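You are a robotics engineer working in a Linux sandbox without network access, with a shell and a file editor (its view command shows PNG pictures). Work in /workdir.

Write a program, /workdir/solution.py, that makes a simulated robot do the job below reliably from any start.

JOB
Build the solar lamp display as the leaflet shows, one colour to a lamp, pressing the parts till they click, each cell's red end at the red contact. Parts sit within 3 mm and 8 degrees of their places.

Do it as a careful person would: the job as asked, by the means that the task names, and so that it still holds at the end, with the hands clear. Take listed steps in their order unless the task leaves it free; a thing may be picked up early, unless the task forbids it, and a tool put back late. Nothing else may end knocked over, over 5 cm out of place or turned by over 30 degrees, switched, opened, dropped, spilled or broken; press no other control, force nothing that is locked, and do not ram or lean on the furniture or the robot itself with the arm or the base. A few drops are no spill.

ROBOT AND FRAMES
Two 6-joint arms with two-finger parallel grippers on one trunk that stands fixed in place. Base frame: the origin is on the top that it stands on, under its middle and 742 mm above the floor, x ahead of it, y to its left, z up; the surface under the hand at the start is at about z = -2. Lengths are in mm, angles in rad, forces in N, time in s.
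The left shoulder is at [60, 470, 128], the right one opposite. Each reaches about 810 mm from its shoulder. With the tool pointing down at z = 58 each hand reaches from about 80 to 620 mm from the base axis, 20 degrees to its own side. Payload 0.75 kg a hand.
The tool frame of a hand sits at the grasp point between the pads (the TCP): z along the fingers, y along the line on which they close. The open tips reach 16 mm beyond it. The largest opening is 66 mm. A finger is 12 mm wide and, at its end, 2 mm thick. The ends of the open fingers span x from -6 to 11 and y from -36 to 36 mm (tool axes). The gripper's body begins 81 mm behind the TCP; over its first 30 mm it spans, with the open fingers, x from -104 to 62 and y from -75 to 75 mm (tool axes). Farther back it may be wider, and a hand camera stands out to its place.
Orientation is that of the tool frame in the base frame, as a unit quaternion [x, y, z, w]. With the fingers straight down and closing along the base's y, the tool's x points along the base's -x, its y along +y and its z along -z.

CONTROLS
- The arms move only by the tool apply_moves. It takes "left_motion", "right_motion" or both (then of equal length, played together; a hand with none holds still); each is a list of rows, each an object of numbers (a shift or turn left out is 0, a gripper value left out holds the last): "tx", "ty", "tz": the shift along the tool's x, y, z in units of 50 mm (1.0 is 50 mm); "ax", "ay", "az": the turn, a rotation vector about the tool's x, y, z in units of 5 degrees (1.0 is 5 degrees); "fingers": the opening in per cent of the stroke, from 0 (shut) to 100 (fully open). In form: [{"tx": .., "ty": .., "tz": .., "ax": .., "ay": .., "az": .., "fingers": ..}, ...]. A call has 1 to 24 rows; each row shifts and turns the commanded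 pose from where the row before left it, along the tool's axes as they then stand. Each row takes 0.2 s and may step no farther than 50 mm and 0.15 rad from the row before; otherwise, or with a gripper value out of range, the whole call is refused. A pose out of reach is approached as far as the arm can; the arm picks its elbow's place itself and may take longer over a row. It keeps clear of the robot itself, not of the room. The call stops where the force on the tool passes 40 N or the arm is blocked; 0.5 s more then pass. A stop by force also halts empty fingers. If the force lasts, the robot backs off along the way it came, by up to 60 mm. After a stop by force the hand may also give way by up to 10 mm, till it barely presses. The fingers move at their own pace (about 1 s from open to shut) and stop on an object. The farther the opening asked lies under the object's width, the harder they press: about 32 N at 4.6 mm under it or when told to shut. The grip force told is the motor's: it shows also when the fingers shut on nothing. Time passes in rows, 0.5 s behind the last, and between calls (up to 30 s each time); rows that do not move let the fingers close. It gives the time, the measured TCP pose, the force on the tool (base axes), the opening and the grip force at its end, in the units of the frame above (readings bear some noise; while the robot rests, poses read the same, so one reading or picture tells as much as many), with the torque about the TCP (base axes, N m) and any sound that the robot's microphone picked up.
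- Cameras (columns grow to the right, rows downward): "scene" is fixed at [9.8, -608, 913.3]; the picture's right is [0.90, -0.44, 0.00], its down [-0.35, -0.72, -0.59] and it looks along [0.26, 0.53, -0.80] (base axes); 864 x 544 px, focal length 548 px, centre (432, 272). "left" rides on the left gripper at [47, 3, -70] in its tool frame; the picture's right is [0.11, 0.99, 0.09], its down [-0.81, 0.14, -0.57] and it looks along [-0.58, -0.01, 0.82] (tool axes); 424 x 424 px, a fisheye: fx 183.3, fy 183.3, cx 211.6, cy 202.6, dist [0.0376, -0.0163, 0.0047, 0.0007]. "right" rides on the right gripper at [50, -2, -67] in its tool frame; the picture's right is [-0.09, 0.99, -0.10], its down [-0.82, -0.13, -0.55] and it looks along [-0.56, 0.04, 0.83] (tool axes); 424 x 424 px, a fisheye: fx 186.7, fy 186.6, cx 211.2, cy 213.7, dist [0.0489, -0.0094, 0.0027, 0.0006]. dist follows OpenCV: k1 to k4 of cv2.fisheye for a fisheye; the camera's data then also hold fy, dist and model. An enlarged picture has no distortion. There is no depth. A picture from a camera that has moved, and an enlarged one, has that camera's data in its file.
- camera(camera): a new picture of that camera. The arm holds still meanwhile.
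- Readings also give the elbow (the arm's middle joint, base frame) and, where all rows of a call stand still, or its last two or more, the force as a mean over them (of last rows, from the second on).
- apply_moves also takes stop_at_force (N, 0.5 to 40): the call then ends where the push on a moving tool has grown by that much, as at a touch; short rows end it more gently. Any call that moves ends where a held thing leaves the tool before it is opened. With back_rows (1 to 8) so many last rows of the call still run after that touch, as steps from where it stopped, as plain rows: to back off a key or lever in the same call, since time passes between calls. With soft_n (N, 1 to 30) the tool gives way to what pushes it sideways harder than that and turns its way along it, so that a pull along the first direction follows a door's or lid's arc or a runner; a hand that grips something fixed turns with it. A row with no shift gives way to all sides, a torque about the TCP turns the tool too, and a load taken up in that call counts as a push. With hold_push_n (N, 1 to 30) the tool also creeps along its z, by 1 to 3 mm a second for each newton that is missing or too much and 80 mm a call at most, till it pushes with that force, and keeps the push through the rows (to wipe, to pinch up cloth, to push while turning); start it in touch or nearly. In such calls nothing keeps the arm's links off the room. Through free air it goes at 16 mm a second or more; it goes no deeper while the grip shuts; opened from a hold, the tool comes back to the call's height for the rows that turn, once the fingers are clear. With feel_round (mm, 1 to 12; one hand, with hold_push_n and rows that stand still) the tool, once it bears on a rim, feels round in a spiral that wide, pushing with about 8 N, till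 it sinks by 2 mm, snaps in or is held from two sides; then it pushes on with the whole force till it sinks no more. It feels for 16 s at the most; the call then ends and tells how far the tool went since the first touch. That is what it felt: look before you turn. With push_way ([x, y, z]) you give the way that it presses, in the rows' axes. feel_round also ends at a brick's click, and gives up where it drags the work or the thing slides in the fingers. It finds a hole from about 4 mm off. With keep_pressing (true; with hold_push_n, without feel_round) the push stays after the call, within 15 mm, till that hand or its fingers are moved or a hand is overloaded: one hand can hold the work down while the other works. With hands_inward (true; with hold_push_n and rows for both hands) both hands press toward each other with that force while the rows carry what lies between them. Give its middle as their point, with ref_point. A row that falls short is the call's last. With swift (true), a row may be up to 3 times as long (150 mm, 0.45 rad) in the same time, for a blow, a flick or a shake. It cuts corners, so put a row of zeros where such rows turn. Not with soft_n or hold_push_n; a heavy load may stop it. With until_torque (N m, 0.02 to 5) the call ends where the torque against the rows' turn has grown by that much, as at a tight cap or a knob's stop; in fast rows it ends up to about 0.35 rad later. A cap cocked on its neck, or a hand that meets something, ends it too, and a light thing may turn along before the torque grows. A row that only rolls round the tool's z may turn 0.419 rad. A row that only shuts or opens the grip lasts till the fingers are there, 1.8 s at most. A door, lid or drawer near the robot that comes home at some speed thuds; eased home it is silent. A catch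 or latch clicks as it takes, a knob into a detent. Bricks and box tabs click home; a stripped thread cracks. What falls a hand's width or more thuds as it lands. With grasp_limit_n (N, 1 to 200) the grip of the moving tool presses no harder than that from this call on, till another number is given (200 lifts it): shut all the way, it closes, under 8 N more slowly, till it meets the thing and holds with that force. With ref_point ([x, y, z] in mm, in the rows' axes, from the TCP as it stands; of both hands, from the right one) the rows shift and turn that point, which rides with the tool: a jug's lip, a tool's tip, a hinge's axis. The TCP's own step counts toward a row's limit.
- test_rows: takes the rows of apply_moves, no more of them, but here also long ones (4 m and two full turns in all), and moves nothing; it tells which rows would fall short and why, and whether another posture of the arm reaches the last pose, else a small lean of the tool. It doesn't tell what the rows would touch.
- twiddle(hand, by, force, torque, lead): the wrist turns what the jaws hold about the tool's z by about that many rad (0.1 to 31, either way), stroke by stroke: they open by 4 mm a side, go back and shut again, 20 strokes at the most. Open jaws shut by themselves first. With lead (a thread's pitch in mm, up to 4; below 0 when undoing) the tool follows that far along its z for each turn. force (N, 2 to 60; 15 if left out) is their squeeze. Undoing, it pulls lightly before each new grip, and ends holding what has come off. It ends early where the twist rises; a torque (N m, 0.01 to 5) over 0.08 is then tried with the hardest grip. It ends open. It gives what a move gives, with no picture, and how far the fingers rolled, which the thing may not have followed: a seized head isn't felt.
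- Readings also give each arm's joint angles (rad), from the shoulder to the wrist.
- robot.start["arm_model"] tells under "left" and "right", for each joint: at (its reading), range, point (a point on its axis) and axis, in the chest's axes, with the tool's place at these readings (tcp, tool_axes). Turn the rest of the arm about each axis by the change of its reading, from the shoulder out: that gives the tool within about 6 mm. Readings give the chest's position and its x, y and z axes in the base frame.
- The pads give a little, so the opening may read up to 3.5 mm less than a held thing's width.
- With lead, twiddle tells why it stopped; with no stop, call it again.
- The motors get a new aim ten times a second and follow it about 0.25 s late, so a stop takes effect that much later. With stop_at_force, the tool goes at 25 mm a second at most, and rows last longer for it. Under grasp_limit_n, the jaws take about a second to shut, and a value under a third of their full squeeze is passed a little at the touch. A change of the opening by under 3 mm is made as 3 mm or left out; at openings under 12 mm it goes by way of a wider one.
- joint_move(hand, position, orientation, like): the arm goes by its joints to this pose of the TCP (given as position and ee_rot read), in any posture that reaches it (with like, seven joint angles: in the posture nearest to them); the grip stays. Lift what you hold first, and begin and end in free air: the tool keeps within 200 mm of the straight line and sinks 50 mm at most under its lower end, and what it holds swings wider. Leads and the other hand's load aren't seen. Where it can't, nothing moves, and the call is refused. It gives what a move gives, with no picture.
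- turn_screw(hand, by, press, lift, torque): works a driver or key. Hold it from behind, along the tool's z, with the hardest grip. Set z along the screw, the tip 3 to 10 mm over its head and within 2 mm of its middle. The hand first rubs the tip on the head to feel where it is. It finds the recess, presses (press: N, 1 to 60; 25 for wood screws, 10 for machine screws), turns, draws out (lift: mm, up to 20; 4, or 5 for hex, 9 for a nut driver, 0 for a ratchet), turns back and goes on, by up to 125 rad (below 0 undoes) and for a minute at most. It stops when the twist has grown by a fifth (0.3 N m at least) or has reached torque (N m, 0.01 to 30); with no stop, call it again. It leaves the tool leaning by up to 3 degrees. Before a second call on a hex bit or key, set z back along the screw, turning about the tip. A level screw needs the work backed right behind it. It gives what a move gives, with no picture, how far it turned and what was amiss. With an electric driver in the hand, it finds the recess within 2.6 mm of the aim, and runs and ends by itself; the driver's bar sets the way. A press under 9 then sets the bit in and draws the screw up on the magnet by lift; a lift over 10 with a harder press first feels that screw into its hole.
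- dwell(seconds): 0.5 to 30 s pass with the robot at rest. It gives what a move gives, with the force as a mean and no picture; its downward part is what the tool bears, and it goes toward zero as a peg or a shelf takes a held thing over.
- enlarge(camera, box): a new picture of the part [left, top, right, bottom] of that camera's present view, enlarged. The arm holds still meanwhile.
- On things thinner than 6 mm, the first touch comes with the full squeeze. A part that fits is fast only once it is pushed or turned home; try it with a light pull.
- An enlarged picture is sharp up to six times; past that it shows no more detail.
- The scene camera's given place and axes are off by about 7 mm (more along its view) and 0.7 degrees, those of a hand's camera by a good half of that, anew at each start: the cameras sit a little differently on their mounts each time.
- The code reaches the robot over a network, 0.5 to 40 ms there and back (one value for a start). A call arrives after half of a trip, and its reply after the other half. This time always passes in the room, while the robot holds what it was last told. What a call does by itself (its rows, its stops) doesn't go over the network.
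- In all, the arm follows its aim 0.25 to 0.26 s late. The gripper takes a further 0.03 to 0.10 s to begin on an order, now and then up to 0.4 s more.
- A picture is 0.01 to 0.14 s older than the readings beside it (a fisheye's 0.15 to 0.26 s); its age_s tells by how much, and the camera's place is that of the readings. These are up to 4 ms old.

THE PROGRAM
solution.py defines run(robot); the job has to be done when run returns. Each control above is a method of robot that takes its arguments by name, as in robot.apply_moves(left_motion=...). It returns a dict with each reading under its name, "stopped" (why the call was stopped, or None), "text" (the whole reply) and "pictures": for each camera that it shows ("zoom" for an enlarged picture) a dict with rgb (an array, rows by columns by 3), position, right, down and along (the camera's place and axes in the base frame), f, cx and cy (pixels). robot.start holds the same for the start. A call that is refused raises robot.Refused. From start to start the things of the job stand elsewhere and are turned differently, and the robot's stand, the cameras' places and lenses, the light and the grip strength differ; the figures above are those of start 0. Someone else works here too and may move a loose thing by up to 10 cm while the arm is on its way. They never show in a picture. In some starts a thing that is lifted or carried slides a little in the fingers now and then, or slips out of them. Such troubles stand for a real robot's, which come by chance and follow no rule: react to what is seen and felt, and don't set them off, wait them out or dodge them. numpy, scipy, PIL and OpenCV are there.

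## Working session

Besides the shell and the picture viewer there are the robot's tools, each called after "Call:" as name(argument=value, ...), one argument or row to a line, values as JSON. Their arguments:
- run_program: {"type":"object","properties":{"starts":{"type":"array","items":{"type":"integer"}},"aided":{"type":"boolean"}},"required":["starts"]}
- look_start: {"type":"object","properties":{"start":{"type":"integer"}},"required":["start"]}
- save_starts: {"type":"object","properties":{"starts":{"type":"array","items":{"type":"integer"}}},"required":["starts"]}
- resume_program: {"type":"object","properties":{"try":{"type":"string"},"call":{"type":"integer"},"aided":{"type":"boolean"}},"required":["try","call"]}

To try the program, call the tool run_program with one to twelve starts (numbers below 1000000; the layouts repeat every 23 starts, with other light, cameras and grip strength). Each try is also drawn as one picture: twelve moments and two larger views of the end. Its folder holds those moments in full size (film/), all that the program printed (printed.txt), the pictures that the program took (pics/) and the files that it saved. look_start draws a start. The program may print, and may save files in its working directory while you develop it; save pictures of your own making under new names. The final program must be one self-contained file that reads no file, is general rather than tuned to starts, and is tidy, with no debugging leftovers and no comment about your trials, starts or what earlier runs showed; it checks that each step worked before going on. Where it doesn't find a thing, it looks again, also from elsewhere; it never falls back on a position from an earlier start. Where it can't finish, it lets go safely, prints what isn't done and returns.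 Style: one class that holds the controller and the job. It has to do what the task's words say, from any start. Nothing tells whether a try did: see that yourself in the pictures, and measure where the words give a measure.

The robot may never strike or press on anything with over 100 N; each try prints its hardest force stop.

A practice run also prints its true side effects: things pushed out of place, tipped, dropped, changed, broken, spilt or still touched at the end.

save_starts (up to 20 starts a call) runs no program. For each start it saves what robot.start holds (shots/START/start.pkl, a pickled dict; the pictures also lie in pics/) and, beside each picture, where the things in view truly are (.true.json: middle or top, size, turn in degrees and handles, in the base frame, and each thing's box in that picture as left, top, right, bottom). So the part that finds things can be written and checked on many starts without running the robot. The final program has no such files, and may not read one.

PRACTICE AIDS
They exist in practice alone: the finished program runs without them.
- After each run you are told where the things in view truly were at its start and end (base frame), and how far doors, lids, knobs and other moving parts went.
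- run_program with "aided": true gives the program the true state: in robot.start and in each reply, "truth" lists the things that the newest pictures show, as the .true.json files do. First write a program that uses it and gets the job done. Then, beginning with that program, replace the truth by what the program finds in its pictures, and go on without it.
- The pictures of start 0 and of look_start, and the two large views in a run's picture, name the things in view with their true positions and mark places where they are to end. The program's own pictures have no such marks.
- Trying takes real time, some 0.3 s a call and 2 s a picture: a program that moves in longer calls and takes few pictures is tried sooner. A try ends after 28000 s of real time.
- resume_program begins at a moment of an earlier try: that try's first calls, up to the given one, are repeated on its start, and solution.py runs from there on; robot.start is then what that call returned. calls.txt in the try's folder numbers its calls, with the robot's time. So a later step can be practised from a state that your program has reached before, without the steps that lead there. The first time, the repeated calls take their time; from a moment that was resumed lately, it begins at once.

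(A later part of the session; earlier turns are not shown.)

```bash
cd /workdir && sed -n 330,540p src/70_handling.py; cat src/30_catalogue.py
```

```text
        near = length(lamp.points - mouth) < 50
        lamp.points, lamp.vectors, lamp.crease = lamp.points[near], lamp.vectors[near], lamp.crease[near]
        close = fit(lamp, [view], whole.pose, leeway(0.2 * DEG, 1.2), screens)
        KEEP('local', view=view, part=part.name, pose=close.pose, shape=lamp, held=self.tool(arm) @ inverse(arm.grip))  #D
        LOG('  seat', round(whole.score, 2), round(close.score, 2), close.count, carry(whole.pose, mouth) - carry(self.stand.pose, mouth), turn_of(whole.pose @ inverse(self.stand.pose)) / DEG, carry(close.pose, mouth) - carry(whole.pose, mouth))  #D
        close = close if close.count > 12 else whole
        if whole.score < 0.35 or close.score < 0.25:
            self.follow_stand(arm)
            raise RuntimeError('the seat of the %s was not seen' % part.name)
        return close.pose @ part.seat

    def press(self, arm, goal, most, slack):
        """Takes the tool down to the goal, pressing harder and harder where it sticks, up to a force.

        It ends at a click, or with the tool no more than the slack above the goal. Tells whether it ended so.
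        """
        for force in range(0, most + 1, 6):
            bend = bending(link_frames(arm.shoulder, self.posture(arm)), carry(self.tool(arm), TIP), -force * Z)
            free = self.slide(arm, goal, 4, bend=bend)
            height = (carry(self.tool(arm), TIP) - carry(goal, TIP))[2]
            LOG('  press', force, self.snap, self.reading[arm.name + '_force'], carry(self.tool(arm), TIP) - carry(goal, TIP))  #D
            if self.snap or height < slack:
                return True
            if not free or self.reading[arm.name + '_force'][2] > 30:
                break
        return False

    def push_home(self, arm, part, seat):
        """Presses a part that sits loose in its seat with the fingertips: across a cell, inside the rim of a lens."""
        LOG('  push home')  #D
        crown = np.r_[carry(seat, middle_of(part.shape))[:2], seat[2, 3] + part.crown * self.scale]
        clear = top_of(part.shape, seat) + 8
        self.lift(arm, max(clear + 8 - carry(self.tool(arm), TIP)[2], 0))
        self.grip(arm, 32 * self.scale * (part.kind == 'lens'))
        tools = self.tool(arm) @ SPIN_STEPS[[0, 6, -6] if part.kind == 'cell' else [0]]
        corners = [TIP - 5 * np.clip(5 * tool[2, 0], -1, 1) * X for tool in tools]
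        touches = np.array([shift(crown - carry(tool, corner)) @ tool for tool, corner in zip(tools, corners)])
        mates = [other for other in self.parts if other.colour == part.colour]
        postures, costs = self.rate(arm, touches, hand_balls(self.gap(arm)), mates)
        costs[length(postures - self.posture(arm)) > 2.2] = np.inf
        best = np.argmin(costs + 4 * (np.arange(len(costs)) == 0))
        LOG('  push', costs)  #D
        self.settle(arm, shift((clear - crown[2]) * Z) @ touches[best], corners[best], 1.2)
        self.press(arm, touches[best], 36, -7)

    def insert(self, arm):
        """Lines the load up over its seat, lowers it, presses it till it clicks and lets go."""
        part = arm.load
        spin = self.bring(arm, self.stand.pose @ part.seat, part.depth + 22, True)
        tolerance = 0.6 if part.kind == 'sign' else 1.1
        nose = middle_of(part.shape) * (part.kind == 'cell')

        def tool_at(height):
            return shift(height * Z) @ seat @ spin @ arm.grip

        def offset():
            return carry(self.tool(arm) @ inverse(arm.grip), nose) - carry(seat, nose)

        for _ in range(2):
            self.view_load(arm)
            seat = self.view_seat(arm)
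            aside = length(offset()[:2])
            if aside > tolerance or offset()[2] > part.depth + 12:
                self.settle(arm, tool_at(part.depth + 8), carry(inverse(arm.grip), nose), tolerance)
            if aside > 12 and part.kind != 'cell':
                break
        LOG('  hover', offset() - part.depth * Z)  #D
        self.snap = False
        entered = part.kind == 'head' or self.press(arm, tool_at(part.depth - 7), 6, 3.5)
        if entered and not self.snap:
            self.press(arm, tool_at(0), 12 if part.kind in ('cell', 'sign') else 48, -2.5)
        proud = offset()[2]
        if not self.snap and proud > {'cell': 6, 'sign': 12}.get(part.kind, 3):
            self.lift(arm, part.depth + 15 - proud)
            raise RuntimeError('the %s did not go into its seat' % part.name)
        if not self.snap and part.kind == 'cell':
            self.lift(arm, 1.5)
        self.release(arm)
        if not self.snap and part.kind != 'sign':
            self.push_home(arm, part, seat)
        part.snapped = self.snap or part.kind == 'sign'
        self.leave(arm)
        self.grip(arm, arm.plan.opening)
        if part.kind == 'sign' and proud > 2.5:
            self.lose(part, seat, 'may not be all the way down')
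        self.inspect(arm, part, seat)

    def inspect(self, arm, part, seat):
        """Looks whether the part is at its seat. It is built if it has clicked and is seen to be home."""
        view = self.close_up(arm, part, seat, 15)
        fits = [self.match(part, [view], shift(rise * Z) @ seat, leeway(2 * DEG, (1.5, 1.5, 1.5 + rise)))
                for rise in (0, part.depth / 3)]
        found = respun(part, view, fits[int(fits[1].score > fits[0].score + 0.1)], self.scenery([part]))
        miss = found.pivot - carry(seat, middle_of(part.shape))
        KEEP('after', view=view, part=part.name, pose=found.pose)  #D
        LOG('  after', round(found.score, 2), miss, turn_of(found.pose @ inverse(seat)) / DEG)  #D
        if found.score < 0.35:
            self.lose(part, seat, 'is not seen at its seat')
        part.built = (part.snapped and length(miss) < (3.5 if part.kind == 'sign' else 8)
                      and length(turn_of(found.pose @ inverse(seat))) < 8 * DEG)
        part.pose = self.stand.pose @ part.seat if part.built else found.pose

    # ------------------------------------------------------------ the job

    def relocate(self, part):
        """Looks for a part that is missing: at its seat if it was last there, near its last place, then all over."""
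        seat, earlier = self.stand.pose @ part.seat, []
        middle, across = carry(seat, middle_of(part.shape)), self.stand.pose[:3, 1]
        while part.pose is None and part.last is not None and length(part.last - middle) < 90 and len(earlier) < 2:
            arm = self.face(middle, 200, 45 * DEG, self.arms, earlier, across * np.sign(across[0]))
            with contextlib.suppress(RuntimeError):
                self.inspect(arm, part, seat)
        if part.last is not None and self.rack and length(part.last - self.rack.pose[:3, 3]) < 150:
            self.find_rack()
        self.find([part], part.last)
        if part.pose is None:
            raise LookupError('the %s was not found' % part.name)

    def fetch(self, part):
        """Takes the part up; of the cells, the one that is easiest to take."""
        alike = [other for other in self.parts if other is part
                 or other.kind == part.kind == 'cell' and not other.built and other.pose is not None]
        plan, other = min(((self.choose(part, other.pose), other) for other in alike), key=lambda each: each[0].cost)
        part.pose, other.pose = other.pose, part.pose
        LOG(part.name, 'cost', round(plan.cost, 1), *((plan.arm.name, 'lean', round(np.arctan2(plan.grip[2, 0], -plan.grip[2, 2]) / DEG), 'open', round(plan.opening), 'RELAY %s' % plan.spot[:3, 3] if plan.spot is not None else '') if plan.cost < np.inf else ()))  #D
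        if not np.isfinite(plan.cost):
            self.lose(part, part.pose, 'cannot be taken as it seems to lie')
        self.pick(part, plan)

    def build(self, part):
        """Works on the part till it is home. After each mishap it goes on from what it then finds."""
        mishaps = 0
        for arm in self.arms:
            arm.failures = []
        for _ in range(40):
            arm = next((arm for arm in self.arms if arm.load), None)
            try:
                if arm and mishaps:
                    self.ask('dwell', seconds=1.5)
                    self.check_hold(arm)
                if arm and arm.plan.taker and mishaps < 7:
                    self.pass_on(arm)
                elif arm and mishaps >= 7:
                    self.put_down(arm)
                    part.pose, part.last = None, self.tool(arm)[:3, 3]
                elif arm and arm.plan.spot is not None:
                    self.put_down(arm, None if mishaps else arm.plan.spot)
                elif arm:
                    self.insert(arm)
                elif part.pose is None:
                    self.relocate(part)
                else:
                    mishaps = 0
                    self.fetch(part)
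            except self.troubles as trouble:
                self.note(trouble)
                mishaps += 1
            if part.built:
                TRUE(self, part); STATE(self, part.name)  #D
                return
        raise LookupError('the %s could not be seated' % part.name)

    def withdraw(self):
        """Puts down what the hands still hold and takes them clear of the display."""
        for arm in self.arms:
            for _ in range(3):
                with contextlib.suppress(LookupError, *self.troubles):
                    if arm.load:
                        self.put_down(arm)
                    self.park(arm)

    def persist(self, step):
        """Gives a step three tries."""
        for _ in range(2):
            try:
                return step()
            except self.troubles as trouble:
                self.note(trouble)
        return step()

    def survey(self):
        if self.surveyed: return  #D
        for step in (self.calibrate, self.read_leaflet, self.find_rack):
            self.persist(step)
        self.list_parts()
        self.find(self.parts)
        self.surveyed = True
        STATE(self, 'surveyed')  #D

    def work(self):
        try:
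            self.survey()
            for part in self.parts:
                if part.built: continue  #D
                self.build(part)
        except (LookupError, *self.troubles) as trouble:
            print('Stopping: %s.' % trouble)
            LOG('STOPPING', traceback.format_exc())  #D
        self.withdraw()
        missing = [part.name for part in self.parts if not part.built] if self.parts else ['the whole display']
        print('Not done: %s.' % ', '.join(missing) if missing else 'The display is built.')
# ---------------------------------------------------------------- the things of the job
# Sizes are nominal; their common scale is measured on the stand. A part's z axis points up in
# the built lamp, but a cell's points to its red end.

COLOURS = ('orange', 'white', 'black')
STEPS = ('spike', 'tube', 'lens', 'head', 'cell', 'lid')
DISCS = ('head', 'lid')
STAND_TOP = 58
HOLES = (-125, -35, 55)
SLOT = 135
RACK_TOP = 8
STRIPE_PITCH = 4.25
SPINS = {'head': range(0, 180, 20), 'lid': range(0, 90, 18), 'sign': range(0, 180, 20)}
HUES = (('orange',), ('black', 'dark'), ('white', 'glass'), ('green', 'red'), ('yellow',))
TUBE_LENGTHS = {'orange': 64, 'white': 82, 'black': 100}
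GLASSES = {'orange': [(14, 20), (25, 52), (25, 58)],
           'white': [(14, 20), (23, 25.6), (28, 40), (26.5, 50), (25, 58)],
           'black': [(22, 20), (25, 23.7), (25, 58)]}


def part_shape(kind, colour):
    if kind == 'spike':
        return union(turned([(1.5, 0), (7.45, 20), (7.45, 50)], colour), turned([(11, 50), (11, 56)], colour),
                     turned([(8, 56), (8, 77), (5.9, 80)], colour))
    if kind == 'tube':
        top = TUBE_LENGTHS[colour]
        return union(turned([(11, 0), (11, top - 14)], colour), ring(9.5, 0 * Z, -Z),
                     turned([(8.95, top - 14), (8.95, top - 2.2), (7.3, top)], colour))
    if kind == 'lens':
        return union(turned([(14.1, 0), (14.1, 20)], 'dark' if colour == 'black' else colour),
                     turned(GLASSES[colour], 'glass', 1), ring(22, 58 * Z))
    if kind == 'head':
        return union(turned([(20, 0), (21.6, 2), (21.6, 7)], colour), turned([(28, 7), (28, 13.1)], colour),
                     turned([(24.6, 13.1), (24.6, 16), (22.8, 17)], colour),
                     block((15, 18.8), (-5, 5), (17, 29), 'red'), block((-18.8, -15), (-5, 5), (17, 29), None),
                     *(block((-3.8, 3.8), ys, (17, 21.3), colour) for ys in ((7.4, 10.1), (-10.1, -7.4))))
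    if kind == 'cell':
        return union(turned([(6.2, 0), (7, 0.8), (7, 19.1)], 'green', 1),
                     turned([(7, 19.1), (7, 26.2), (6.2, 27)], 'red'), turned([(3, 27), (3, 28)], None))
    if kind == 'lid':
        return union(turned([(28.5, 0), (28.5, 21), (26.5, 23)], colour), rectangle((-17, 17), (-17, 17), 23.3),
                     solid_only(list(itertools.product((-17, 17), (-17, 17), (23, 23.3))), None))
    post = [(side * x, y, z) for x, z in ((6.1, 0), (7.8, 4), (7.8, 50)) for side in (-1, 1) for y in (-2, 2)]
    return union(faceted(post, 'yellow'), block((-30.1, 30.1), (-2, 2), (50, 90.2), 'yellow'),
                 *(line((-29, 2 * side, 78.8), (29, 2 * side, 78.8), side * Y) for side in (-1, 1)))


def hold_at(height, width, reach, lean, cost=0.0, leans=range(-145, 146, 10), across=0 * Z, aside=0, final=True,
            run_up=0):
    """A way to hold a part.

    The pads close at this height, on its axis or aside of it, and their tips go past that point by the reach.
    Leans are the angles in degrees between tool and axis; lean is the best. Only a final hold can seat the part.
    The hand comes from above, or with a run-up along its fingers.
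    """
    return Record(point=np.array([aside, 0, height]), width=width, reach=reach, lean=lean, cost=cost, leans=leans,
                  across=turn(across), final=final, run_up=run_up)


# Holds that leave the middle of the sign's board to the other hand.
OFFERS = [hold_at(72, 4, 5, 55, 0, range(15, 76, 10), aside=21),
          hold_at(72, 4, 5, -65, 1, range(-75, -24, 10), aside=-21),
          *(hold_at(height, 15.6, 1.7, 90, 4, (-90, 90), 90 * DEG * Z) for height in (40, 20))]


def fitting_of(kind, colour):
    """How a part is handled.

    level: its height over the stand's foot when it is home; depth: how far it goes in; crown: how far above its
    level fingertips can press on it; folds: how many of its turned positions are alike; tilts: how many degrees it
    may be from upright when loose, and how likely that is; rests: the tilts at which it may be put down.
    """
    tube = TUBE_LENGTHS.get(colour, 0)
    head = STAND_TOP + tube + 43
    if kind == 'spike':
        return dict(level=STAND_TOP - 50, depth=50, crown=80, folds=24, tilts={83: 1, 95: 1, 0: 0.7}, rests=(83,),
                    holds=[hold_at(68, 16, 6, -55), hold_at(38, 15, 4, -75, 3, final=False)])
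    if kind == 'tube':
        return dict(level=STAND_TOP + 6, depth=24, crown=tube, folds=24, tilts={90: 1, 0: 1, 180: 0.7}, rests=(90,),
                    holds=[hold_at(36, 22, 6, -50), hold_at(tube - 22, 22, 6, -50, 0.7), hold_at(18, 22, 5, -50, 1.5)])
    if kind == 'lens':
        height, width, lying = {'orange': (53, 50, 78), 'white': (41, 56, 71), 'black': (48, 50, 90)}[colour]
        return dict(level=STAND_TOP + tube - 8, depth=14, crown=49, folds=24, tilts={0: 1, 180: 0.7, lying: 0.9},
                    rests=(0, lying), holds=[hold_at(height, width, 6, -25)])
    if kind == 'head':
        return dict(level=head, depth=7, crown=17, folds=1, tilts={0: 1, 180: 0.8, 146: 0.8, 214: 0.8},
                    rests=(0,), holds=[hold_at(10, 56, 3.5, -25)])
    if kind == 'cell':
        leans = [*range(-140, -39, 10), *range(40, 141, 10)]
        return dict(level=head + 24, depth=13, crown=7, folds=24, tilts={90: 1, 0: 0.7, 180: 0.7}, rests=(90,),
                    holds=[*(hold_at(14 + off, 14, 3, 90, abs(off) / 3, leans) for off in (0, -6, 6)),
                           hold_at(14, 28, 3.5, 0, 3, (0,), 90 * DEG * X, final=False)])
    if kind == 'lid':
        return dict(level=head + 13, depth=15, crown=23, folds=2, tilts={0: 1, 180: 0.75, 90: 0.7}, rests=(0,),
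                    holds=[hold_at(12, 57, 6, -25)])
    return dict(level=STAND_TOP - 30, depth=30, crown=90, folds=2, tilts={0: 1, 90: 0.9}, rests=(90,),
                holds=[hold_at(72, 4, 6, -35, 0, range(-85, 86, 10)),
                       *(hold_at(80, 4, 5, -35, 1, range(-85, 86, 10), aside=off) for off in (-20, 20)),
                       hold_at(76, 60, 6, -35, 2, range(-75, 76, 10), 90 * DEG * Z),
                       hold_at(71, 60, 1.7, -90, 5, (-90, 90), 90 * DEG * Z),
                       hold_at(40, 15.6, 1.7, 90, 0, (-90, 90), 90 * DEG * Z, final=False),
                       hold_at(40.5, 15.6, 4, -70, 5, range(-83, -47, 5), 90 * DEG * Z, run_up=16)])


def resting(part, tilt, angle, place):
    """The pose of a part that lies at this tilt and heading, with its middle over the place."""
    pose = turn(angle * Z) @ turn(tilt * DEG * Y) @ turn(90 * DEG * Z * (part.kind in ('head', 'sign')))
    below = np.r_[carry(pose, middle_of(part.shape))[:2], carry(pose, corners_of(part.shape))[:, 2].min()]
    return shift(place - below) @ pose


def overturned(part, pose):
    """Whether a head or a lid is off its underside, so that it is in doubt how it is turned about its axis."""
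    return part.kind in DISCS and pose[2, 2] < 0.8


def stand_shape():
    return union(block((-180, 180), (-55, 55), (0, 56.4), 'wood'),
                 block((-178.3, 178.3), (-53.8, 53.8), (56.4, STAND_TOP), 'green'),
                 *(ring(8, x * X + STAND_TOP * Z) for x in HOLES),
                 rectangle((SLOT - 8.6, SLOT + 8.6), (-2.7, 2.7), STAND_TOP))


def rack_shape():
    rows = (-39, 21, 81)
    return union(block((-89.5, 89.5), (-112, 112), (0, RACK_TOP), 'wood'),
                 block((-29.2, 10.5), (-68.8, 110.7), (RACK_TOP, 61.6), 'wood'),
                 block((-4.4, 55.2), (-110.8, -84.7), (RACK_TOP, 35.4), 'wood'),
                 *(ring(8.4, np.array([-9.3, y, 61.6])) for y in rows),
                 *(moved(turned([(6.8, RACK_TOP), (6.8, 22.6)], 'wood'), shift([59.3, y, 0])) for y in rows))


SHEET = turn(-90 * DEG * Z) @ turn(57.5 * DEG * X)
PLAN_MIDDLE, PLAN_SCALE = np.array([103, 45, 0]), 0.5217


def leaflet_shape():
    """The leaning sheet with the frames of its panels and of its plan of the display."""
    plan = moved(rectangle((-180, 180), (-55, 55), 0), shift(PLAN_MIDDLE), PLAN_SCALE)
    sheet = union(block((-215.7, 215.7), (0, 307.7), (-1, 0), 'white'), plan,
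                  rectangle((-206.5, 206.5), (6.3, 275.5), 0),
                  *(line((-206, y, 0), (206, y, 0)) for y in (95.5, 185.6)),
                  *(line((x, 95 if x else 6, 0), (x, 275, 0)) for x in (-103.6, 0, 103.6)))
    return union(moved(sheet, SHEET), solid_only(list(itertools.product((5, 200), (-216, 216), (-1, 0))), 'white'))
```

```bash
cd /workdir && cat src/60_motion.py src/35_arm.py
```

```text
# ---------------------------------------------------------------- the controller and the job

class LampBuilder:
    def __init__(self, robot):
        self.robot = robot
        self.troubles = (RuntimeError, ValueError, cv2.error, robot.Refused)
        self.reading = robot.start
        self.arms = [self.new_arm('left', 1), self.new_arm('right', -1)]
        self.scale = 1.0
        self.table = -5.0
        self.stand = self.rack = self.leaflet = None
        self.parts = []
        self.order = None
        self.surveyed = self.thorough = self.still = self.snap = False

    def new_arm(self, name, side):
        arm = Record(name=name, side=side, shoulder=SHOULDER * (1, side, 1), offsets=np.zeros(6),
                     greys=[3.9, 3.9], load=None, grip=None, plan=None, station=None, parked=False, failures=[])
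        arm.aim = self.posture(arm) + lead(self.posture(arm), 0)
        arm.camera = view_of(self.reading['pictures'][name])
        arm.mount = inverse(self.tool(arm)) @ arm.camera.pose
        return arm

    def other(self, arm):
        return self.arms[arm is self.arms[0]]

    def note(self, trouble):
        """Reports a mishap and keeps the postures in which it happened, so that the next try differs."""
        print('Trying again: %s.' % trouble)
        LOG('TROUBLE', trouble)  #D
        for arm in self.arms:
            arm.failures += [] if arm.parked else [self.posture(arm)]

    # ------------------------------------------------------------ readings

    def ask(self, control, **arguments):
        reply = getattr(self.robot, control)(**arguments)
        self.still = control != 'apply_moves'
        self.snap |= any(sound in str(reply.get('heard')) for sound in ('snap', 'click'))
        self.reading = {**self.reading, **reply}
        return reply

    def read_posture(self, arm):
        pose = shift(self.reading[arm.name + '_position'])
        pose[:3, :3] = Rotation.from_quat(self.reading[arm.name + '_ee_rot']).as_matrix()
        return postures_for(arm.shoulder, pose)

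    def posture(self, arm):
        return self.read_posture(arm) + arm.offsets

    def tool(self, arm):
        return link_frames(arm.shoulder, self.posture(arm))[5]

    def gap(self, arm):
        return self.reading[arm.name + '_finger_gap']

    # ------------------------------------------------------------ obstacles

    def obstacles(self, arm, ignored=()):
        hulls = [hull_of([(-900, -1500, -100), (1500, 1500, self.table)]),
                 hull_of([(740, -1500, 0), (1500, 1500, 1500)]),
                 hull_of([(-60, -60, 0), (60, 60, 110)], rounded=True),
                 hull_of([(-35, -35, 0), (35, 35, 900)], turn(-16 * DEG * Y), True)]
        for each in self.arms:
            foot = shift(each.shoulder * (1, 1, 0))
            hulls += [hull_of([(-210, -110, -20), (105, 110, 2)], foot), hull_of([(-200, -70, 0), (0, 70, 80)], foot),
                      hull_of([(-72, -72, 0), (72, 72, 85)], foot, True),
                      hull_of([(-55, -55, 0), (55, 55, 160 if each is arm else 500)], foot, True)]
            if each is not arm and each.station is not None:
                hulls += arm_hulls(each.shoulder, each.station, self.gap(each))
        if not self.surveyed:
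            hulls.append(hull_of([(-100, -800, 0), (900, 800, 125)]))
        if self.leaflet is None:
            hulls.append(hull_of([(540, -330, 0), (900, 330, 270)]))
        else:
            hulls.append(hull_of(self.leaflet.size * np.array([(-219, 0, -200), (219, 312, 3)]),
                                 self.leaflet.pose @ SHEET))
        for thing in filter(None, (self.stand, self.rack)):
            hulls += [hull_of(solid.corners, thing.pose) for solid in thing.shape.solids]
        for part in self.parts:
            if part.pose is not None and not any(part is other for other in ignored):
                hulls.append(hull_of(corners_of(part.shape), part.pose, part.kind != 'sign'))
        return hulls

    def scenery(self, ignored=()):
        """The solids of all things whose place is known."""
        things = [thing for thing in (self.stand, self.rack, self.leaflet, *self.parts)
                  if thing and thing.pose is not None and not any(thing is other for other in ignored)]
        return [solid for thing in things for solid in moved_solids(thing.shape, thing.pose)]

    def room(self, arm, postures, balls, hulls):
        """The arm's clearance of these obstacles, or its command's clearance of the robot, whichever is less."""
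        commands = postures - arm.offsets + lead(postures, 0)
        return np.minimum(room_for(arm.shoulder, postures, balls, hulls),
                          2 * room_for(arm.shoulder, commands, balls[:len(hand_balls(0))], barred_hulls()))

    def rate(self, arm, poses, balls, ignored=()):
        """The postures for these tool poses, and a cost that is infinite where the arm can't go."""
        postures = postures_for(arm.shoulder, poses)
        costs = strain(postures)
        possible = np.isfinite(costs)
        if possible.any():
            room = self.room(arm, postures[possible], balls, self.obstacles(arm, ignored))
            costs[possible] += np.where(room > 0.2, 6 * np.maximum(1 - room, 0) ** 2, np.inf)
        for failure in arm.failures:
            costs += np.exp(-6 * length(postures - failure) ** 2)
        return postures, costs

    # ------------------------------------------------------------ moving

    def drive(self, arm, aims, **options):
        """Takes the command through these joint angles. Tells whether it got to the end."""
        aims = paced(arm.shoulder, np.vstack([arm.aim, aims]), 45, keep=True)
        for first in range(0, len(aims), 24):
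            batch = aims[first:first + 24]
            poses = link_frames(arm.shoulder, np.vstack([arm.aim, batch]))[5]
            steps = [inverse(before) @ after for before, after in zip(poses, poses[1:])]
            rows = [dict(zip(('tx', 'ty', 'tz', 'ax', 'ay', 'az'),
                             np.r_[step[:3, 3] / 50, turn_of(step) / (5 * DEG)].tolist())) for step in steps]
            reply = self.ask('apply_moves', **{arm.name + '_motion': rows}, **options)
            if reply['stopped'] or 'out of reach' in reply['text']:
                LOG('STOPPED', arm.name, reply['stopped'])  #D
                arm.aim = self.read_posture(arm) + lead(self.posture(arm), 0) * (not reply['stopped'])
                return False
            arm.aim = batch[-1]
        KEEP('drive', name=arm.name, aim=arm.aim, q=self.read_posture(arm), n=len(aims), r={k: v for k, v in reply.items() if k.startswith(arm.name)})  #D
        return True

    def glide(self, arm, postures, bend=0, **options):
        """Takes the arm on from the first posture, with the lead that its soft joints need."""
        ways = np.clip((postures - postures[np.maximum(np.arange(len(postures)) - 4, 0)]) / 0.003, -1, 1)
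        return self.drive(arm, (postures - arm.offsets + lead(postures, ways))[1:] + bend, **options)

    def slide(self, arm, pose, stride=12, **options):
        """Takes the tool straight to the pose. Tells whether it got there."""
        start = self.tool(arm)
        way, twist = pose[:3, 3] - start[:3, 3], turn_of(inverse(start) @ pose)
        shares = np.linspace(0, 1, int(max(length(way), 200 * length(twist)) / stride) + 3)
        poses = np.array([shift(share * way) @ start @ turn(share * twist) for share in shares])
        return self.glide(arm, postures_for(arm.shoulder, poses), **options)

    def rebase(self, arm, goal, share):
        """At rest in free air, puts a share of what the arm misses of its goal down to the command."""
        arm.aim = arm.aim + share * (self.posture(arm) - goal)

    def settle(self, arm, pose, point, tolerance):
        """Brings the tool down to the pose, always by the same short way, till this point of it is true."""
        if length(carry(self.tool(arm), point) - carry(pose, point)) > 10:
            self.slide(arm, shift(4 * Z) @ pose)
        goal, above = postures_for(arm.shoulder, np.array([pose, shift(4 * Z) @ pose]))
        back = np.copysign(np.maximum(np.abs(above - goal), 0.006), above - goal)
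        for share in (1, 0.8) + 6 * (0.6,):
            if not self.glide(arm, np.array([self.posture(arm)] + [goal + back * k for k in (1, 1, 0.6, 0.2, 0)])):
                raise RuntimeError('the %s hand met something' % arm.name)
            self.rebase(arm, goal, share)
            KEEP('settle', k=share, miss=carry(self.tool(arm), point) - carry(pose, point))  #D
            if length((carry(self.tool(arm), point) - carry(pose, point)) * (1, 1, 0.5)) < tolerance:
                break

    def route(self, arm, goal):
        """The postures of a short way to the goal with ample room, lifting the hand and swerving where needed."""
        start, hulls, balls = self.posture(arm), self.obstacles(arm), self.balls(arm)

        def way_by(first, last):
            corners = np.array([start, first, last, goal])
            room = self.room(arm, paced(arm.shoulder, corners, 14), balls, hulls)
            ramp = 0.3 * np.arange(len(room))
            lack = (np.minimum(room[0] + ramp, room[-1] + ramp[::-1]).clip(None, 2.5) - room).clip(0)
            free = room.min() >= min(0.2, room[0] - 0.1)
            risk = 100 * lack.max() + 10 * (lack ** 3).sum() + 1000 * (not free)
            return Record(corners=corners, free=free, risk=risk, cost=len(room) + risk, room=room)

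        best, random = Record(cost=np.inf), np.random.default_rng(len(arm.failures))
        rises = sorted(itertools.product((0, 60, 150, 280, 450), repeat=2), key=sum)
        for (first, last), span in itertools.product(rises, (555, 450)):
            best = cheapest(best, way_by(raised(start, first, span), raised(goal, last, span)))
            if best.risk < 2:
                break
        for swerves in random.normal(size=(150, 2, 6)) * random.choice((0, 0.06, 0.2), (150, 2, 1)):
            if best.risk > 60:
                best = cheapest(best, way_by(*np.clip(best.corners[1:3] + swerves, LOWEST + 0.1, HIGHEST - 0.1)))
        if best.risk > 100: LOG('  TIGHT', round(best.risk), best.room[0].round(1), best.room.min().round(1), best.room[-1].round(1))  #D
        if not best.free:
            raise RuntimeError('no free way for the %s arm' % arm.name)
        padded = np.vstack([start, start, start, paced(arm.shoulder, best.corners, 38), goal, goal])
        return (padded[:-2] + padded[1:-1] + padded[2:]) / 3

    def balls(self, arm, wish=15):
        """The hand and its load as they travel, when all of it needs the same room."""
        balls = hand_balls(self.gap(arm))
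        if arm.load:
            points = np.vstack([corners_of(arm.load.shape), arm.load.shape.points])
            points = carry(inverse(arm.grip), points[np.unique(points // 14, axis=0, return_index=True)[1]])
            balls = np.vstack([balls, np.c_[points, np.zeros((len(points), 2))]])
        balls[:, 4] = wish
        return balls

    def unlock(self, arm):
        """Bends a stretched arm. The hand tips inward meanwhile, which takes the elbow to the proper side."""
        for _ in range(3):
            angles = np.delete(self.reading[arm.name + '_joint angles'], 2)
            if angles[2] > (0.3 if self.stand else 0.6):
                break
            angles[[0, 3, 5]] *= -arm.side
            arm.aim = angles + lead(angles, 0)
            self.drive(arm, arm.aim + np.outer(np.linspace(0, 0.9 - angles[2], 16), (0, -0.55, 1, 0, 0, 0)))
            LOG('  UNLOCK', arm.name, 100 * angles, 100 * np.delete(self.reading[arm.name + '_joint angles'], 2), 100 * arm.aim)  #D

    def swing(self, arm, goal):
        """Takes the arm by a free way to the goal posture. Tells whether it got there."""
        self.unlock(arm)
        return self.glide(arm, self.route(arm, goal))

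    def travel(self, arm, goal):
        if not self.other(arm).load:
            self.park(self.other(arm))
        arm.parked = False
        if not self.swing(arm, goal):
            raise RuntimeError('the %s arm was stopped on its way' % arm.name)
        self.rebase(arm, goal, 0.5)

    def park(self, arm):
        if not arm.parked:
            arm.parked = self.swing(arm, np.array([arm.side * 0.75, -0.3, 1.65, 0, 1.75, 0]))

    def grip(self, arm, gap):
        self.ask('apply_moves', **{arm.name + '_motion': [{'fingers': float(min(100 * gap / WIDEST, 100))}]})

# ---------------------------------------------------------------- the arm and its hand

SHOULDER = np.array([60, 470, 128.0])
UPPER_ARM, FOREARM, HAND = np.array([59.55, 0, 300]), 300, 199.75
JOINTS = ((0 * Z, Z), (0 * Z, Y), (UPPER_ARM, Y), (FOREARM * Z, Z), (0 * Z, Y), (HAND * Z, Z))
LOWEST, HIGHEST = np.array([[-2.6, -1.5, 0.4, -2.95, 0.3, -2.97], [2.6, 1.15, 3.0, 2.95, 2.12, 2.97]])
STIFFNESS = np.array([250, 275, 220, 45, 90, 20]) * 1e3
FRICTION = np.array([6, 4.6, 4.4, 2.8, 2.5, 5.5]) * 1e-3
WIDEST = 66
LIFT = 50
DETOUR = 5
SPIN_STEPS = np.array([turn(step * 15 * DEG * Z) for step in range(24)])
TIP = np.array([3.7, 0, 16.2])
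# Cross sections of a finger: height along the tool, span in x, span in y beyond half the gap.
FINGER = ((16.2, (-1.4, 8.8), (0, 0.9)), (-32.6, (-19.1, 18.4), (4.9, 22.9)),
          (-45.6, (-23.8, 29), (6.25, 28)), (-60, (-29, 36), (4, 28)))


def robot_solids():
    """The fixed parts of the robot that stand on the table."""
    base = union(block((-210, 105), (-107, 107), (-8, 2), None), turned([(70, 0), (70, 90), (45, 200)], None))
    return union(turned([(60, 0), (60, 45), (40, 110)], None),
                 moved(turned([(25, 0), (25, 400)], None), turn(-16 * DEG * Y)),
                 *(moved(base, shift(SHOULDER * (1, side, 0))) for side in (1, -1))).solids


def link_frames(shoulder, postures):
    """The poses of the six links; the last is the tool's."""
    frame, frames = shift(shoulder), []
    for (offset, axis), angles in zip(JOINTS, np.moveaxis(postures, -1, 0)):
        cross = np.zeros((4, 4))
        cross[:3, :3] = np.cross(np.eye(3), axis)
        frame = frame @ (shift(offset) + np.multiply.outer(np.sin(angles), cross)
                         + np.multiply.outer(1 - np.cos(angles), cross @ cross))
        frames.append(frame)
    return frames


def postures_for(shoulder, poses):
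    """The joint angles that put the tool at the poses; a pose out of reach gives a straight arm."""
    x, y, z = np.moveaxis(poses[..., :3, 3] - HAND * poses[..., :3, 2] - shoulder, -1, 0)
    span, upper, crank = np.sqrt(x * x + y * y + z * z), length(UPPER_ARM), heading(UPPER_ARM[[2, 0]])

    def corner(a, b, opposite):
        return np.arccos(np.clip((a * a + b * b - opposite * opposite) / (2 * a * b), -1, 1))

    postures = np.zeros(span.shape + (6,))
    postures[..., 0] = np.arctan2(y, x)
    postures[..., 1] = np.arccos(z / span) - corner(upper, span, FOREARM) - crank
    postures[..., 2] = np.pi - corner(upper, FOREARM, span) + crank
    wrist = link_frames(shoulder, postures)[2][..., :3, :3].swapaxes(-1, -2) @ poses[..., :3, :3]
    postures[..., 3] = np.arctan2(wrist[..., 1, 2], wrist[..., 0, 2])
    postures[..., 4] = np.arccos(wrist[..., 2, 2].clip(-1, 1))
    postures[..., 5] = np.arctan2(wrist[..., 2, 1], -wrist[..., 2, 0])
    return postures


def strain(postures):
    """A cost that grows near the joints' limits and is infinite beyond them."""
    slack = np.minimum(postures - LOWEST, HIGHEST - postures) / (0.3, 0.3, 0.6, 0.5, 0.4, 0.2)
    return np.where(slack.min(-1) < 0, np.inf, (np.maximum(1 - slack, 0) ** 2).sum(-1))


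def bending(frames, place, force):
    """How far a force at this place turns the soft joints."""
    torques = [(np.cross(place - frame[..., :3, 3], force) * (frame[..., :3, :3] @ axis)).sum(-1)
               for frame, (_, axis) in zip(frames, JOINTS)]
    return np.stack(torques, -1) / STIFFNESS


def lead(postures, ways):
    """How far the command has to lie ahead of joints that turn these ways, for weight and friction."""
    frames = link_frames(0 * Z, postures)
    elbow, wrist, hand = frames[2][..., :3, 3], frames[3][..., :3, 3], (frames[5] @ (-10, 0, -95, 1))[..., :3]
    sag = (bending(frames, elbow, -10 * Z) * (np.arange(6) < 2) + bending(frames, wrist, -3.3 * Z)
           + bending(frames, hand, -4.7 * Z))
    return (FRICTION + 0.4 * np.abs(sag)) * ways - sag


def finger_sections(gap, heights):
    """The four corners of both fingers at each height, in the tool frame."""
    known = np.array([[(x, y + gap / 2, z) for x in xs for y in ys] for z, xs, ys in FINGER[::-1]])
    corners = np.apply_along_axis(lambda values: np.interp(heights, known[:, 0, 2], values), 0, known)
    return np.array([corners, corners * (1, -1, 1)])


def finger_outline(gap):
    """The edges of the fingers that their own camera sees against the background."""
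    return union(*(line(start, end, X) for tip, middle, base in finger_sections(gap, [s[0] for s in FINGER[:3]])
                   for start, end in ((tip[0], tip[2]), (tip[3], middle[3]), (tip[0], base[0]))))


def hand_balls(gap):
    """Balls that cover the hand: centre in the tool frame, radius and the clearance wished for."""
    sections = finger_sections(gap, [16, 9, 0, -12, -28, -45, -60])
    corners = np.vstack([sections.reshape(-1, 3), sections[:, 3:, 1::2].mean(2).reshape(-1, 3)])
    fingers = np.c_[corners, np.zeros(len(corners)), np.interp(corners[:, 2], (-45, 16), (18, 4))]
    rail = [(0, y, -93, 27, 18) for y in (-56, -28, 0, 28, 56)]
    camera = [(53, 0, -79, 16, 16), (40, 0, -105, 20, 16)]
    bracket = [(x, 0, -123, 27, 18) for x in (-40, -66, -92)]
    wrist = [(0, 0, z, 36, 20) for z in (-125, -160, -200)]
    return np.vstack([fingers, rail, camera, bracket, wrist])


def hull_of(corners, pose=np.eye(4), rounded=False):
    """An obstacle: the box, or the cylinder along z, that holds the corners of a thing at this pose."""
    low, high = np.min(corners, 0), np.max(corners, 0)
    return Record(frame=inverse(pose @ shift((low + high) / 2)), half=(high - low) / 2, rounded=rounded)


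def arm_hulls(shoulder, posture, gap):
    """A forearm and its hand as obstacles. Fingers that are close together count as one."""
    frames, sections = link_frames(shoulder, posture), finger_sections(gap, [16.2, 6, -8, -30, -60])
    fingers, balls = sections if gap > 30 else [np.hstack(sections)], hand_balls(gap)
    return [hull_of([(-35, -35, 0), (35, 35, FOREARM)], frames[2], True),
            *(hull_of(np.vstack(pair), frames[5]) for finger in fingers for pair in zip(finger, finger[1:])),
            *(hull_of([ball[:3] - ball[3], ball[:3] + ball[3]], frames[5], True) for ball in balls if ball[3])]


def barred_hulls():
    """The room round the robot's fixed parts that its controller keeps the commanded hand out of."""
    pillars = [(55, 60, np.eye(4)), (22, 900, shift(35 * X) @ turn(-19 * DEG * Y))]
    for foot in SHOULDER * ((1, 1, 0), (1, -1, 0)):
        pillars += [(radius, height, shift(foot + (x, y, 0))) for x, y, radius, height
                    in ((38, 25, 74, 86), (38, -25, 74, 86), (-14, 0, 111, 86), (0, 0, 52, 165))]
    return [hull_of([(-radius, -radius, -50), (radius, radius, height)], pose, True)
            for radius, height, pose in pillars]


def distance_to(hull, points):
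    local = np.abs(carry(hull.frame, points))
    if hull.rounded:
        local[..., 0], local[..., 1] = np.hypot(local[..., 0], local[..., 1]), 0
    beyond = local - hull.half
    return length(np.maximum(beyond, 0)) + np.minimum(beyond.max(-1), 0)


def room_for(shoulder, postures, balls, hulls):
    """For each posture the least clearance of arm and hand, as a share of that wished for."""
    frames = link_frames(shoulder, postures)
    elbow, wrist = frames[2][:, None, :3, 3], frames[3][:, None, :3, 3]
    hand = balls[:, :3] @ frames[5][:, :3, :3].swapaxes(1, 2) + frames[5][:, None, :3, 3]
    centres = np.hstack([hand, elbow + np.linspace(0.2, 0.85, 4)[:, None] * (wrist - elbow)])
    radii, wishes = np.vstack([balls[:, 3:], [(35, 30)] * 4]).T
    room = np.full(centres.shape[:2], 5.0)
    outer = np.flatnonzero(radii < 30)
    for start, end in ((shoulder, elbow), (elbow, elbow + 0.75 * (wrist - elbow))):
        offsets, link = centres[:, outer] - start, end - start
        share = (offsets * link).sum(-1) / length(link) ** 2
        apart = length(share.clip(0, 1)[..., None] * link - offsets) - 28 - radii[outer]
        room[:, outer] = np.minimum(room[:, outer], apart / 10)
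    middles = centres.mean(0)
    reach = length(centres - middles).max(0) + radii + 3 * wishes
    for hull in hulls:
        near = distance_to(hull, middles) < reach
        room[:, near] = np.minimum(room[:, near], (distance_to(hull, centres[:, near]) - radii[near]) / wishes[near])
    return room.min(1)


def paced(shoulder, corners, stride, keep=False):
    """Postures on from the first corner, with the hand moving a stride at most between them."""
    fine = np.linspace(corners[:-1], corners[1:], 9)
    poses = link_frames(shoulder, fine)[5]
    change = np.diff(poses, axis=0)
    turning = np.maximum(length(length(change[..., :3, :3])) / np.sqrt(2), np.abs(fine[1] - fine[0]).max(-1))
    efforts = 8 * np.maximum(length(change[..., :3, 3]), 320 * turning).max(0) / stride + 1e-6
    marks = np.r_[0, np.cumsum(np.ceil(efforts) if keep else efforts)]
    stops = np.linspace(0, marks[-1], int(np.ceil(marks[-1])) + 1)[1:]
    return np.array([np.interp(stops, marks, joint) for joint in corners.T]).T


def raised(posture, rise, span):
    """The posture with the wrist higher up, and drawn in to within a span of the shoulder."""
    if not rise:
        return posture
    wrist = link_frames(0 * Z, posture)[3][:3, 3]
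    height = min(wrist[2] + rise, span - 100)
    out = np.clip(length(wrist[:2]), 230, np.sqrt(span ** 2 - height ** 2))
    shoulder, elbow = postures_for(0 * Z, shift([out, 0, height + HAND]))[1:3]
    pitch = posture[4] + (posture[1] + posture[2] - shoulder - elbow) * np.cos(posture[3])
    return np.array([posture[0], shoulder, elbow, posture[3], np.clip(pitch, 0.5, 1.6), posture[5]])
```

```bash
cd /workdir && ls runs/046_start13/pics/*zoom.png | tr '\n' ' '; cat mont.py; python mont.py v/l13.png 4 0.75 $(ls runs/046_start13/pics/*zoom.png | sed -n 5,16p); cat tail.py dev.py mk.sh
```

```text
runs/046_start13/pics/007_zoom.png runs/046_start13/pics/008_zoom.png runs/046_start13/pics/052_zoom.png runs/046_start13/pics/053_zoom.png runs/046_start13/pics/090_zoom.png runs/046_start13/pics/095_zoom.png runs/046_start13/pics/099_zoom.png runs/046_start13/pics/107_zoom.png runs/046_start13/pics/112_zoom.png runs/046_start13/pics/115_zoom.png runs/046_start13/pics/120_zoom.png runs/046_start13/pics/123_zoom.png runs/046_start13/pics/131_zoom.png runs/046_start13/pics/136_zoom.png runs/046_start13/pics/139_zoom.png runs/046_start13/pics/144_zoom.png runs/046_start13/pics/147_zoom.png runs/046_start13/pics/154_zoom.png runs/046_start13/pics/157_zoom.png import sys,cv2,numpy as np
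# usage: mont.py out cols scale files...
out,cols,sc=sys.argv[1],int(sys.argv[2]),float(sys.argv[3])
ims=[]
for f in sys.argv[4:]:
    im=cv2.imread(f); im=cv2.resize(im,None,fx=sc,fy=sc,interpolation=cv2.INTER_CUBIC if sc>1 else cv2.INTER_AREA)
    cv2.putText(im,f.split('/')[-1],(3,12),0,0.45,(0,255,255),1); ims.append(im)
h=max(i.shape[0] for i in ims);w=max(i.shape[1] for i in ims)
rows=(len(ims)+cols-1)//cols
M=np.zeros((rows*h,cols*w,3),np.uint8)
for k,i in enumerate(ims): M[k//cols*h:k//cols*h+i.shape[0],k%cols*w:k%cols*w+i.shape[1]]=i
cv2.imwrite(out,M)


import pickle, time, traceback, os
np.set_printoptions(precision=1, suppress=True, linewidth=170, legacy='1.25')
_log = open('log.txt', 'w'); _keep = open('keep.pkl', 'wb'); _B = []
def LOG(*a):
    print('%6.1f #%d' % (_B[0].reading['t'], _B[0].calls) if _B else '', *a, file=_log, flush=True)
def _slim(v):
    if isinstance(v, Record) and hasattr(v, 'rgb'):
        return Record(**{**vars(v), 'edges': None, 'colours': None, 'fingers': None})
    if isinstance(v, list): return [_slim(x) for x in v]
    return v
def KEEP(tag, **k):
    pickle.dump((tag, _B[0].calls, {n: _slim(v) for n, v in k.items()}), _keep); _keep.flush()
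def STATE(b, note):
    LOG('STATE', note); KEEP('state', note=note, state={k: v for k, v in vars(b).items() if k not in ('robot', 'reading', 'troubles') and not callable(v)})
def TRUE(b, part):
    name = {'cell': 'rechargeable cell', 'sign': 'price sign'}.get(part.kind, '%s lamp %s' % (part.colour, part.kind))
    T = getattr(b, 'truth', []); S = [t for t in T if 'stand' in t['name']]
    if S: b.true_stand = S[0]
    if not hasattr(b, 'true_stand'): return
    S = b.true_stand; W = shift([*S['centre'][:2], S['foot_top_z'][0]]) @ turn(S['yaw'] * DEG * Z); k = S['size'][0] / 360 / b.scale
    R = [(carry(inverse(W), t['centre']) - k * carry(part.seat, middle_of(part.shape)), round(wrap(t['yaw'] - S['yaw'], 360)), t['tilt']) for t in T if t['name'] == name]
    if R and (part.kind != 'cell' or min(length(r[0]) for r in R) < 60): LOG('  TRUE', part.name, *min(R, key=lambda r: length(r[0])))
_ask = LampBuilder.ask
def _counted(self, control, **k):
    self.calls += 1
    r = _ask(self, control, **k)
    extra = [l for l in r['text'].split('\n') if l.strip() and not l.startswith(('left_', 'right_', 'chest', 't:', 'truth', 'heard: snap', 'stops so far', 'left joints', 'right joints'))]
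    if extra and control not in ('enlarge', 'camera'): LOG('   says:', ' | '.join(extra)[:300])
    if 'truth' in r and r['truth']:
        self.truth = r['truth']; seen = vars(self).setdefault('seen', {}); busy = [p for p in self.parts if not p.built][:1]
        for t in self.truth:
            if 'stand' in t['name']: self.true_stand = t
            n = t['name'].replace(' lamp ', ' ')
            if 'cell' in n: continue
            if n in seen and length(np.subtract(t['centre'], seen[n]['centre'])) > 1.9 and not (busy and busy[0].name == n and (busy[0].pose is None or busy[0].snapped)): LOG('   MOVED', n, seen[n]['centre'], t['centre'], t['tilt']); seen[n] = t
            if n not in seen or (busy and busy[0].name == n): seen[n] = t
    return r
LampBuilder.ask = _counted; LampBuilder.calls = 0
def run(robot):
    if 'RESUME' in globals():
        import base64, zlib
        b = LampBuilder.__new__(LampBuilder); vars(b).update(pickle.loads(zlib.decompress(base64.b64decode(RESUME)))); b.robot = robot; b.reading = robot.start; b.resumed = True
        old = b.parts; b.parts = []; b.list_parts()
        b.thorough = True; b.troubles = (RuntimeError, ValueError, cv2.error, robot.Refused)
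        for a in b.arms: a.station = None; a.failures = []
        for o, p in zip(old, b.parts):
            for key in ('pose', 'built'): setattr(p, key, getattr(o, key))
            for a in b.arms:
                if a.load is o: a.load = p
        b.stand.shape = moved(stand_shape(), np.eye(4), b.scale)
        if b.rack: b.rack.shape = moved(rack_shape(), np.eye(4), b.scale)
        b.leaflet.shape = moved(leaflet_shape(), np.eye(4), b.leaflet.size)
    else: b = LampBuilder(robot); b.resumed = False
    _B[:] = [b]; t0 = time.time(); c0 = time.process_time()
    try: exp(b) if 'exp' in globals() else b.work()
    except BaseException: LOG(traceback.format_exc()); raise
    finally: LOG('real', round(time.time() - t0), 'cpu', round(time.process_time() - c0))
import glob,pickle,json,time,sys,os
_src=''.join(open(_f).read() for _f in sorted(glob.glob('/workdir/src/*.py')))
open('/tmp/all.py','w').write(_src)
def LOG(*a): print(*a)
def KEEP(*a,**k): pass
exec(compile(_src,'/tmp/all.py','exec'))
np.set_printoptions(precision=2,suppress=True,linewidth=170)
def loadv(p):
    d=json.load(open(p+'.json')); d['rgb']=cv2.imread(p+'.png')[...,::-1].copy(); return view_of(d)
def tile(ims,cols):
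    h=max(i.shape[0] for i in ims);w=max(i.shape[1] for i in ims)
    M=np.zeros(((len(ims)+cols-1)//cols*h,cols*w,3),np.uint8)
    for k,i in enumerate(ims): M[k//cols*h:k//cols*h+i.shape[0],k%cols*w:k%cols*w+i.shape[1]]=i
    return M
def draw(view,items,size=424,crop=True,text='',gamma=0.8):
    P=[project(view,edge_samples(s,p,view,(),900)[0]) for s,p in items]
    H,W=view.rgb.shape[:2]; A=np.vstack(P) if P else np.zeros((0,2))
    if crop and len(A): lo,hi=A.min(0),A.max(0); c=(lo+hi)/2; r=(hi-lo).max()*0.58+5; w=h=size; k=size/(2*r)
    else: c=np.array([W,H])/2-.5; k=size/H; w,h=int(W*k),size
    M=np.array([[k,0,w/2-k*c[0]],[0,k,h/2-k*c[1]]])
    src=(255*(view.rgb[...,::-1]/255)**gamma); src[~view.usable,0]+=50
    im=cv2.warpAffine(src.clip(0,255).astype(np.uint8),M,(w,h),flags=cv2.INTER_CUBIC)
    for i,p in enumerate(P):
        for u in (p@M[:,:2].T+M[:,2]).round().astype(int):
            if 0<=u[0]<w and 0<=u[1]<h: im[u[1],u[0]]=[(0,255,255),(255,0,255),(0,255,0)][i%3]
    cv2.putText(im,text,(3,12),0,0.45,(0,0,255),1)
    return im
def rpose(r,h):
    M=shift(r[h+'_position']); M[:3,:3]=Rotation.from_quat(r[h+'_ee_rot']).as_matrix(); return M
def ortho(v,o,a,b,na,nb,step):
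    A,B=np.meshgrid(np.arange(na)*step,np.arange(nb)*step); p=project(v,np.array(o)+A[...,None]*a+B[...,None]*b).astype(np.float32)
    im=cv2.remap((255*(v.rgb[...,::-1]/255)**.6).astype(np.uint8),p[...,0],p[...,1],cv2.INTER_LINEAR); k=int(100/step); im[::k,::3]=(0,255,255); im[::3,::k]=(0,255,255); return im
def kept(run,*tags):
    out=[]
    with open('/workdir/runs/%s/keep.pkl'%run,'rb') as f:
        while True:
            try: t,n,d=pickle.load(f)
            except Exception: return out
            if t in tags or not tags: out.append(Record(tag=t,call=n,**d))
#!/bin/bash
# mk.sh [experiment.py]  -> development solution.py
cd /workdir; cat src/*.py $1 tail.py > solution.py; python -m py_compile solution.py
```

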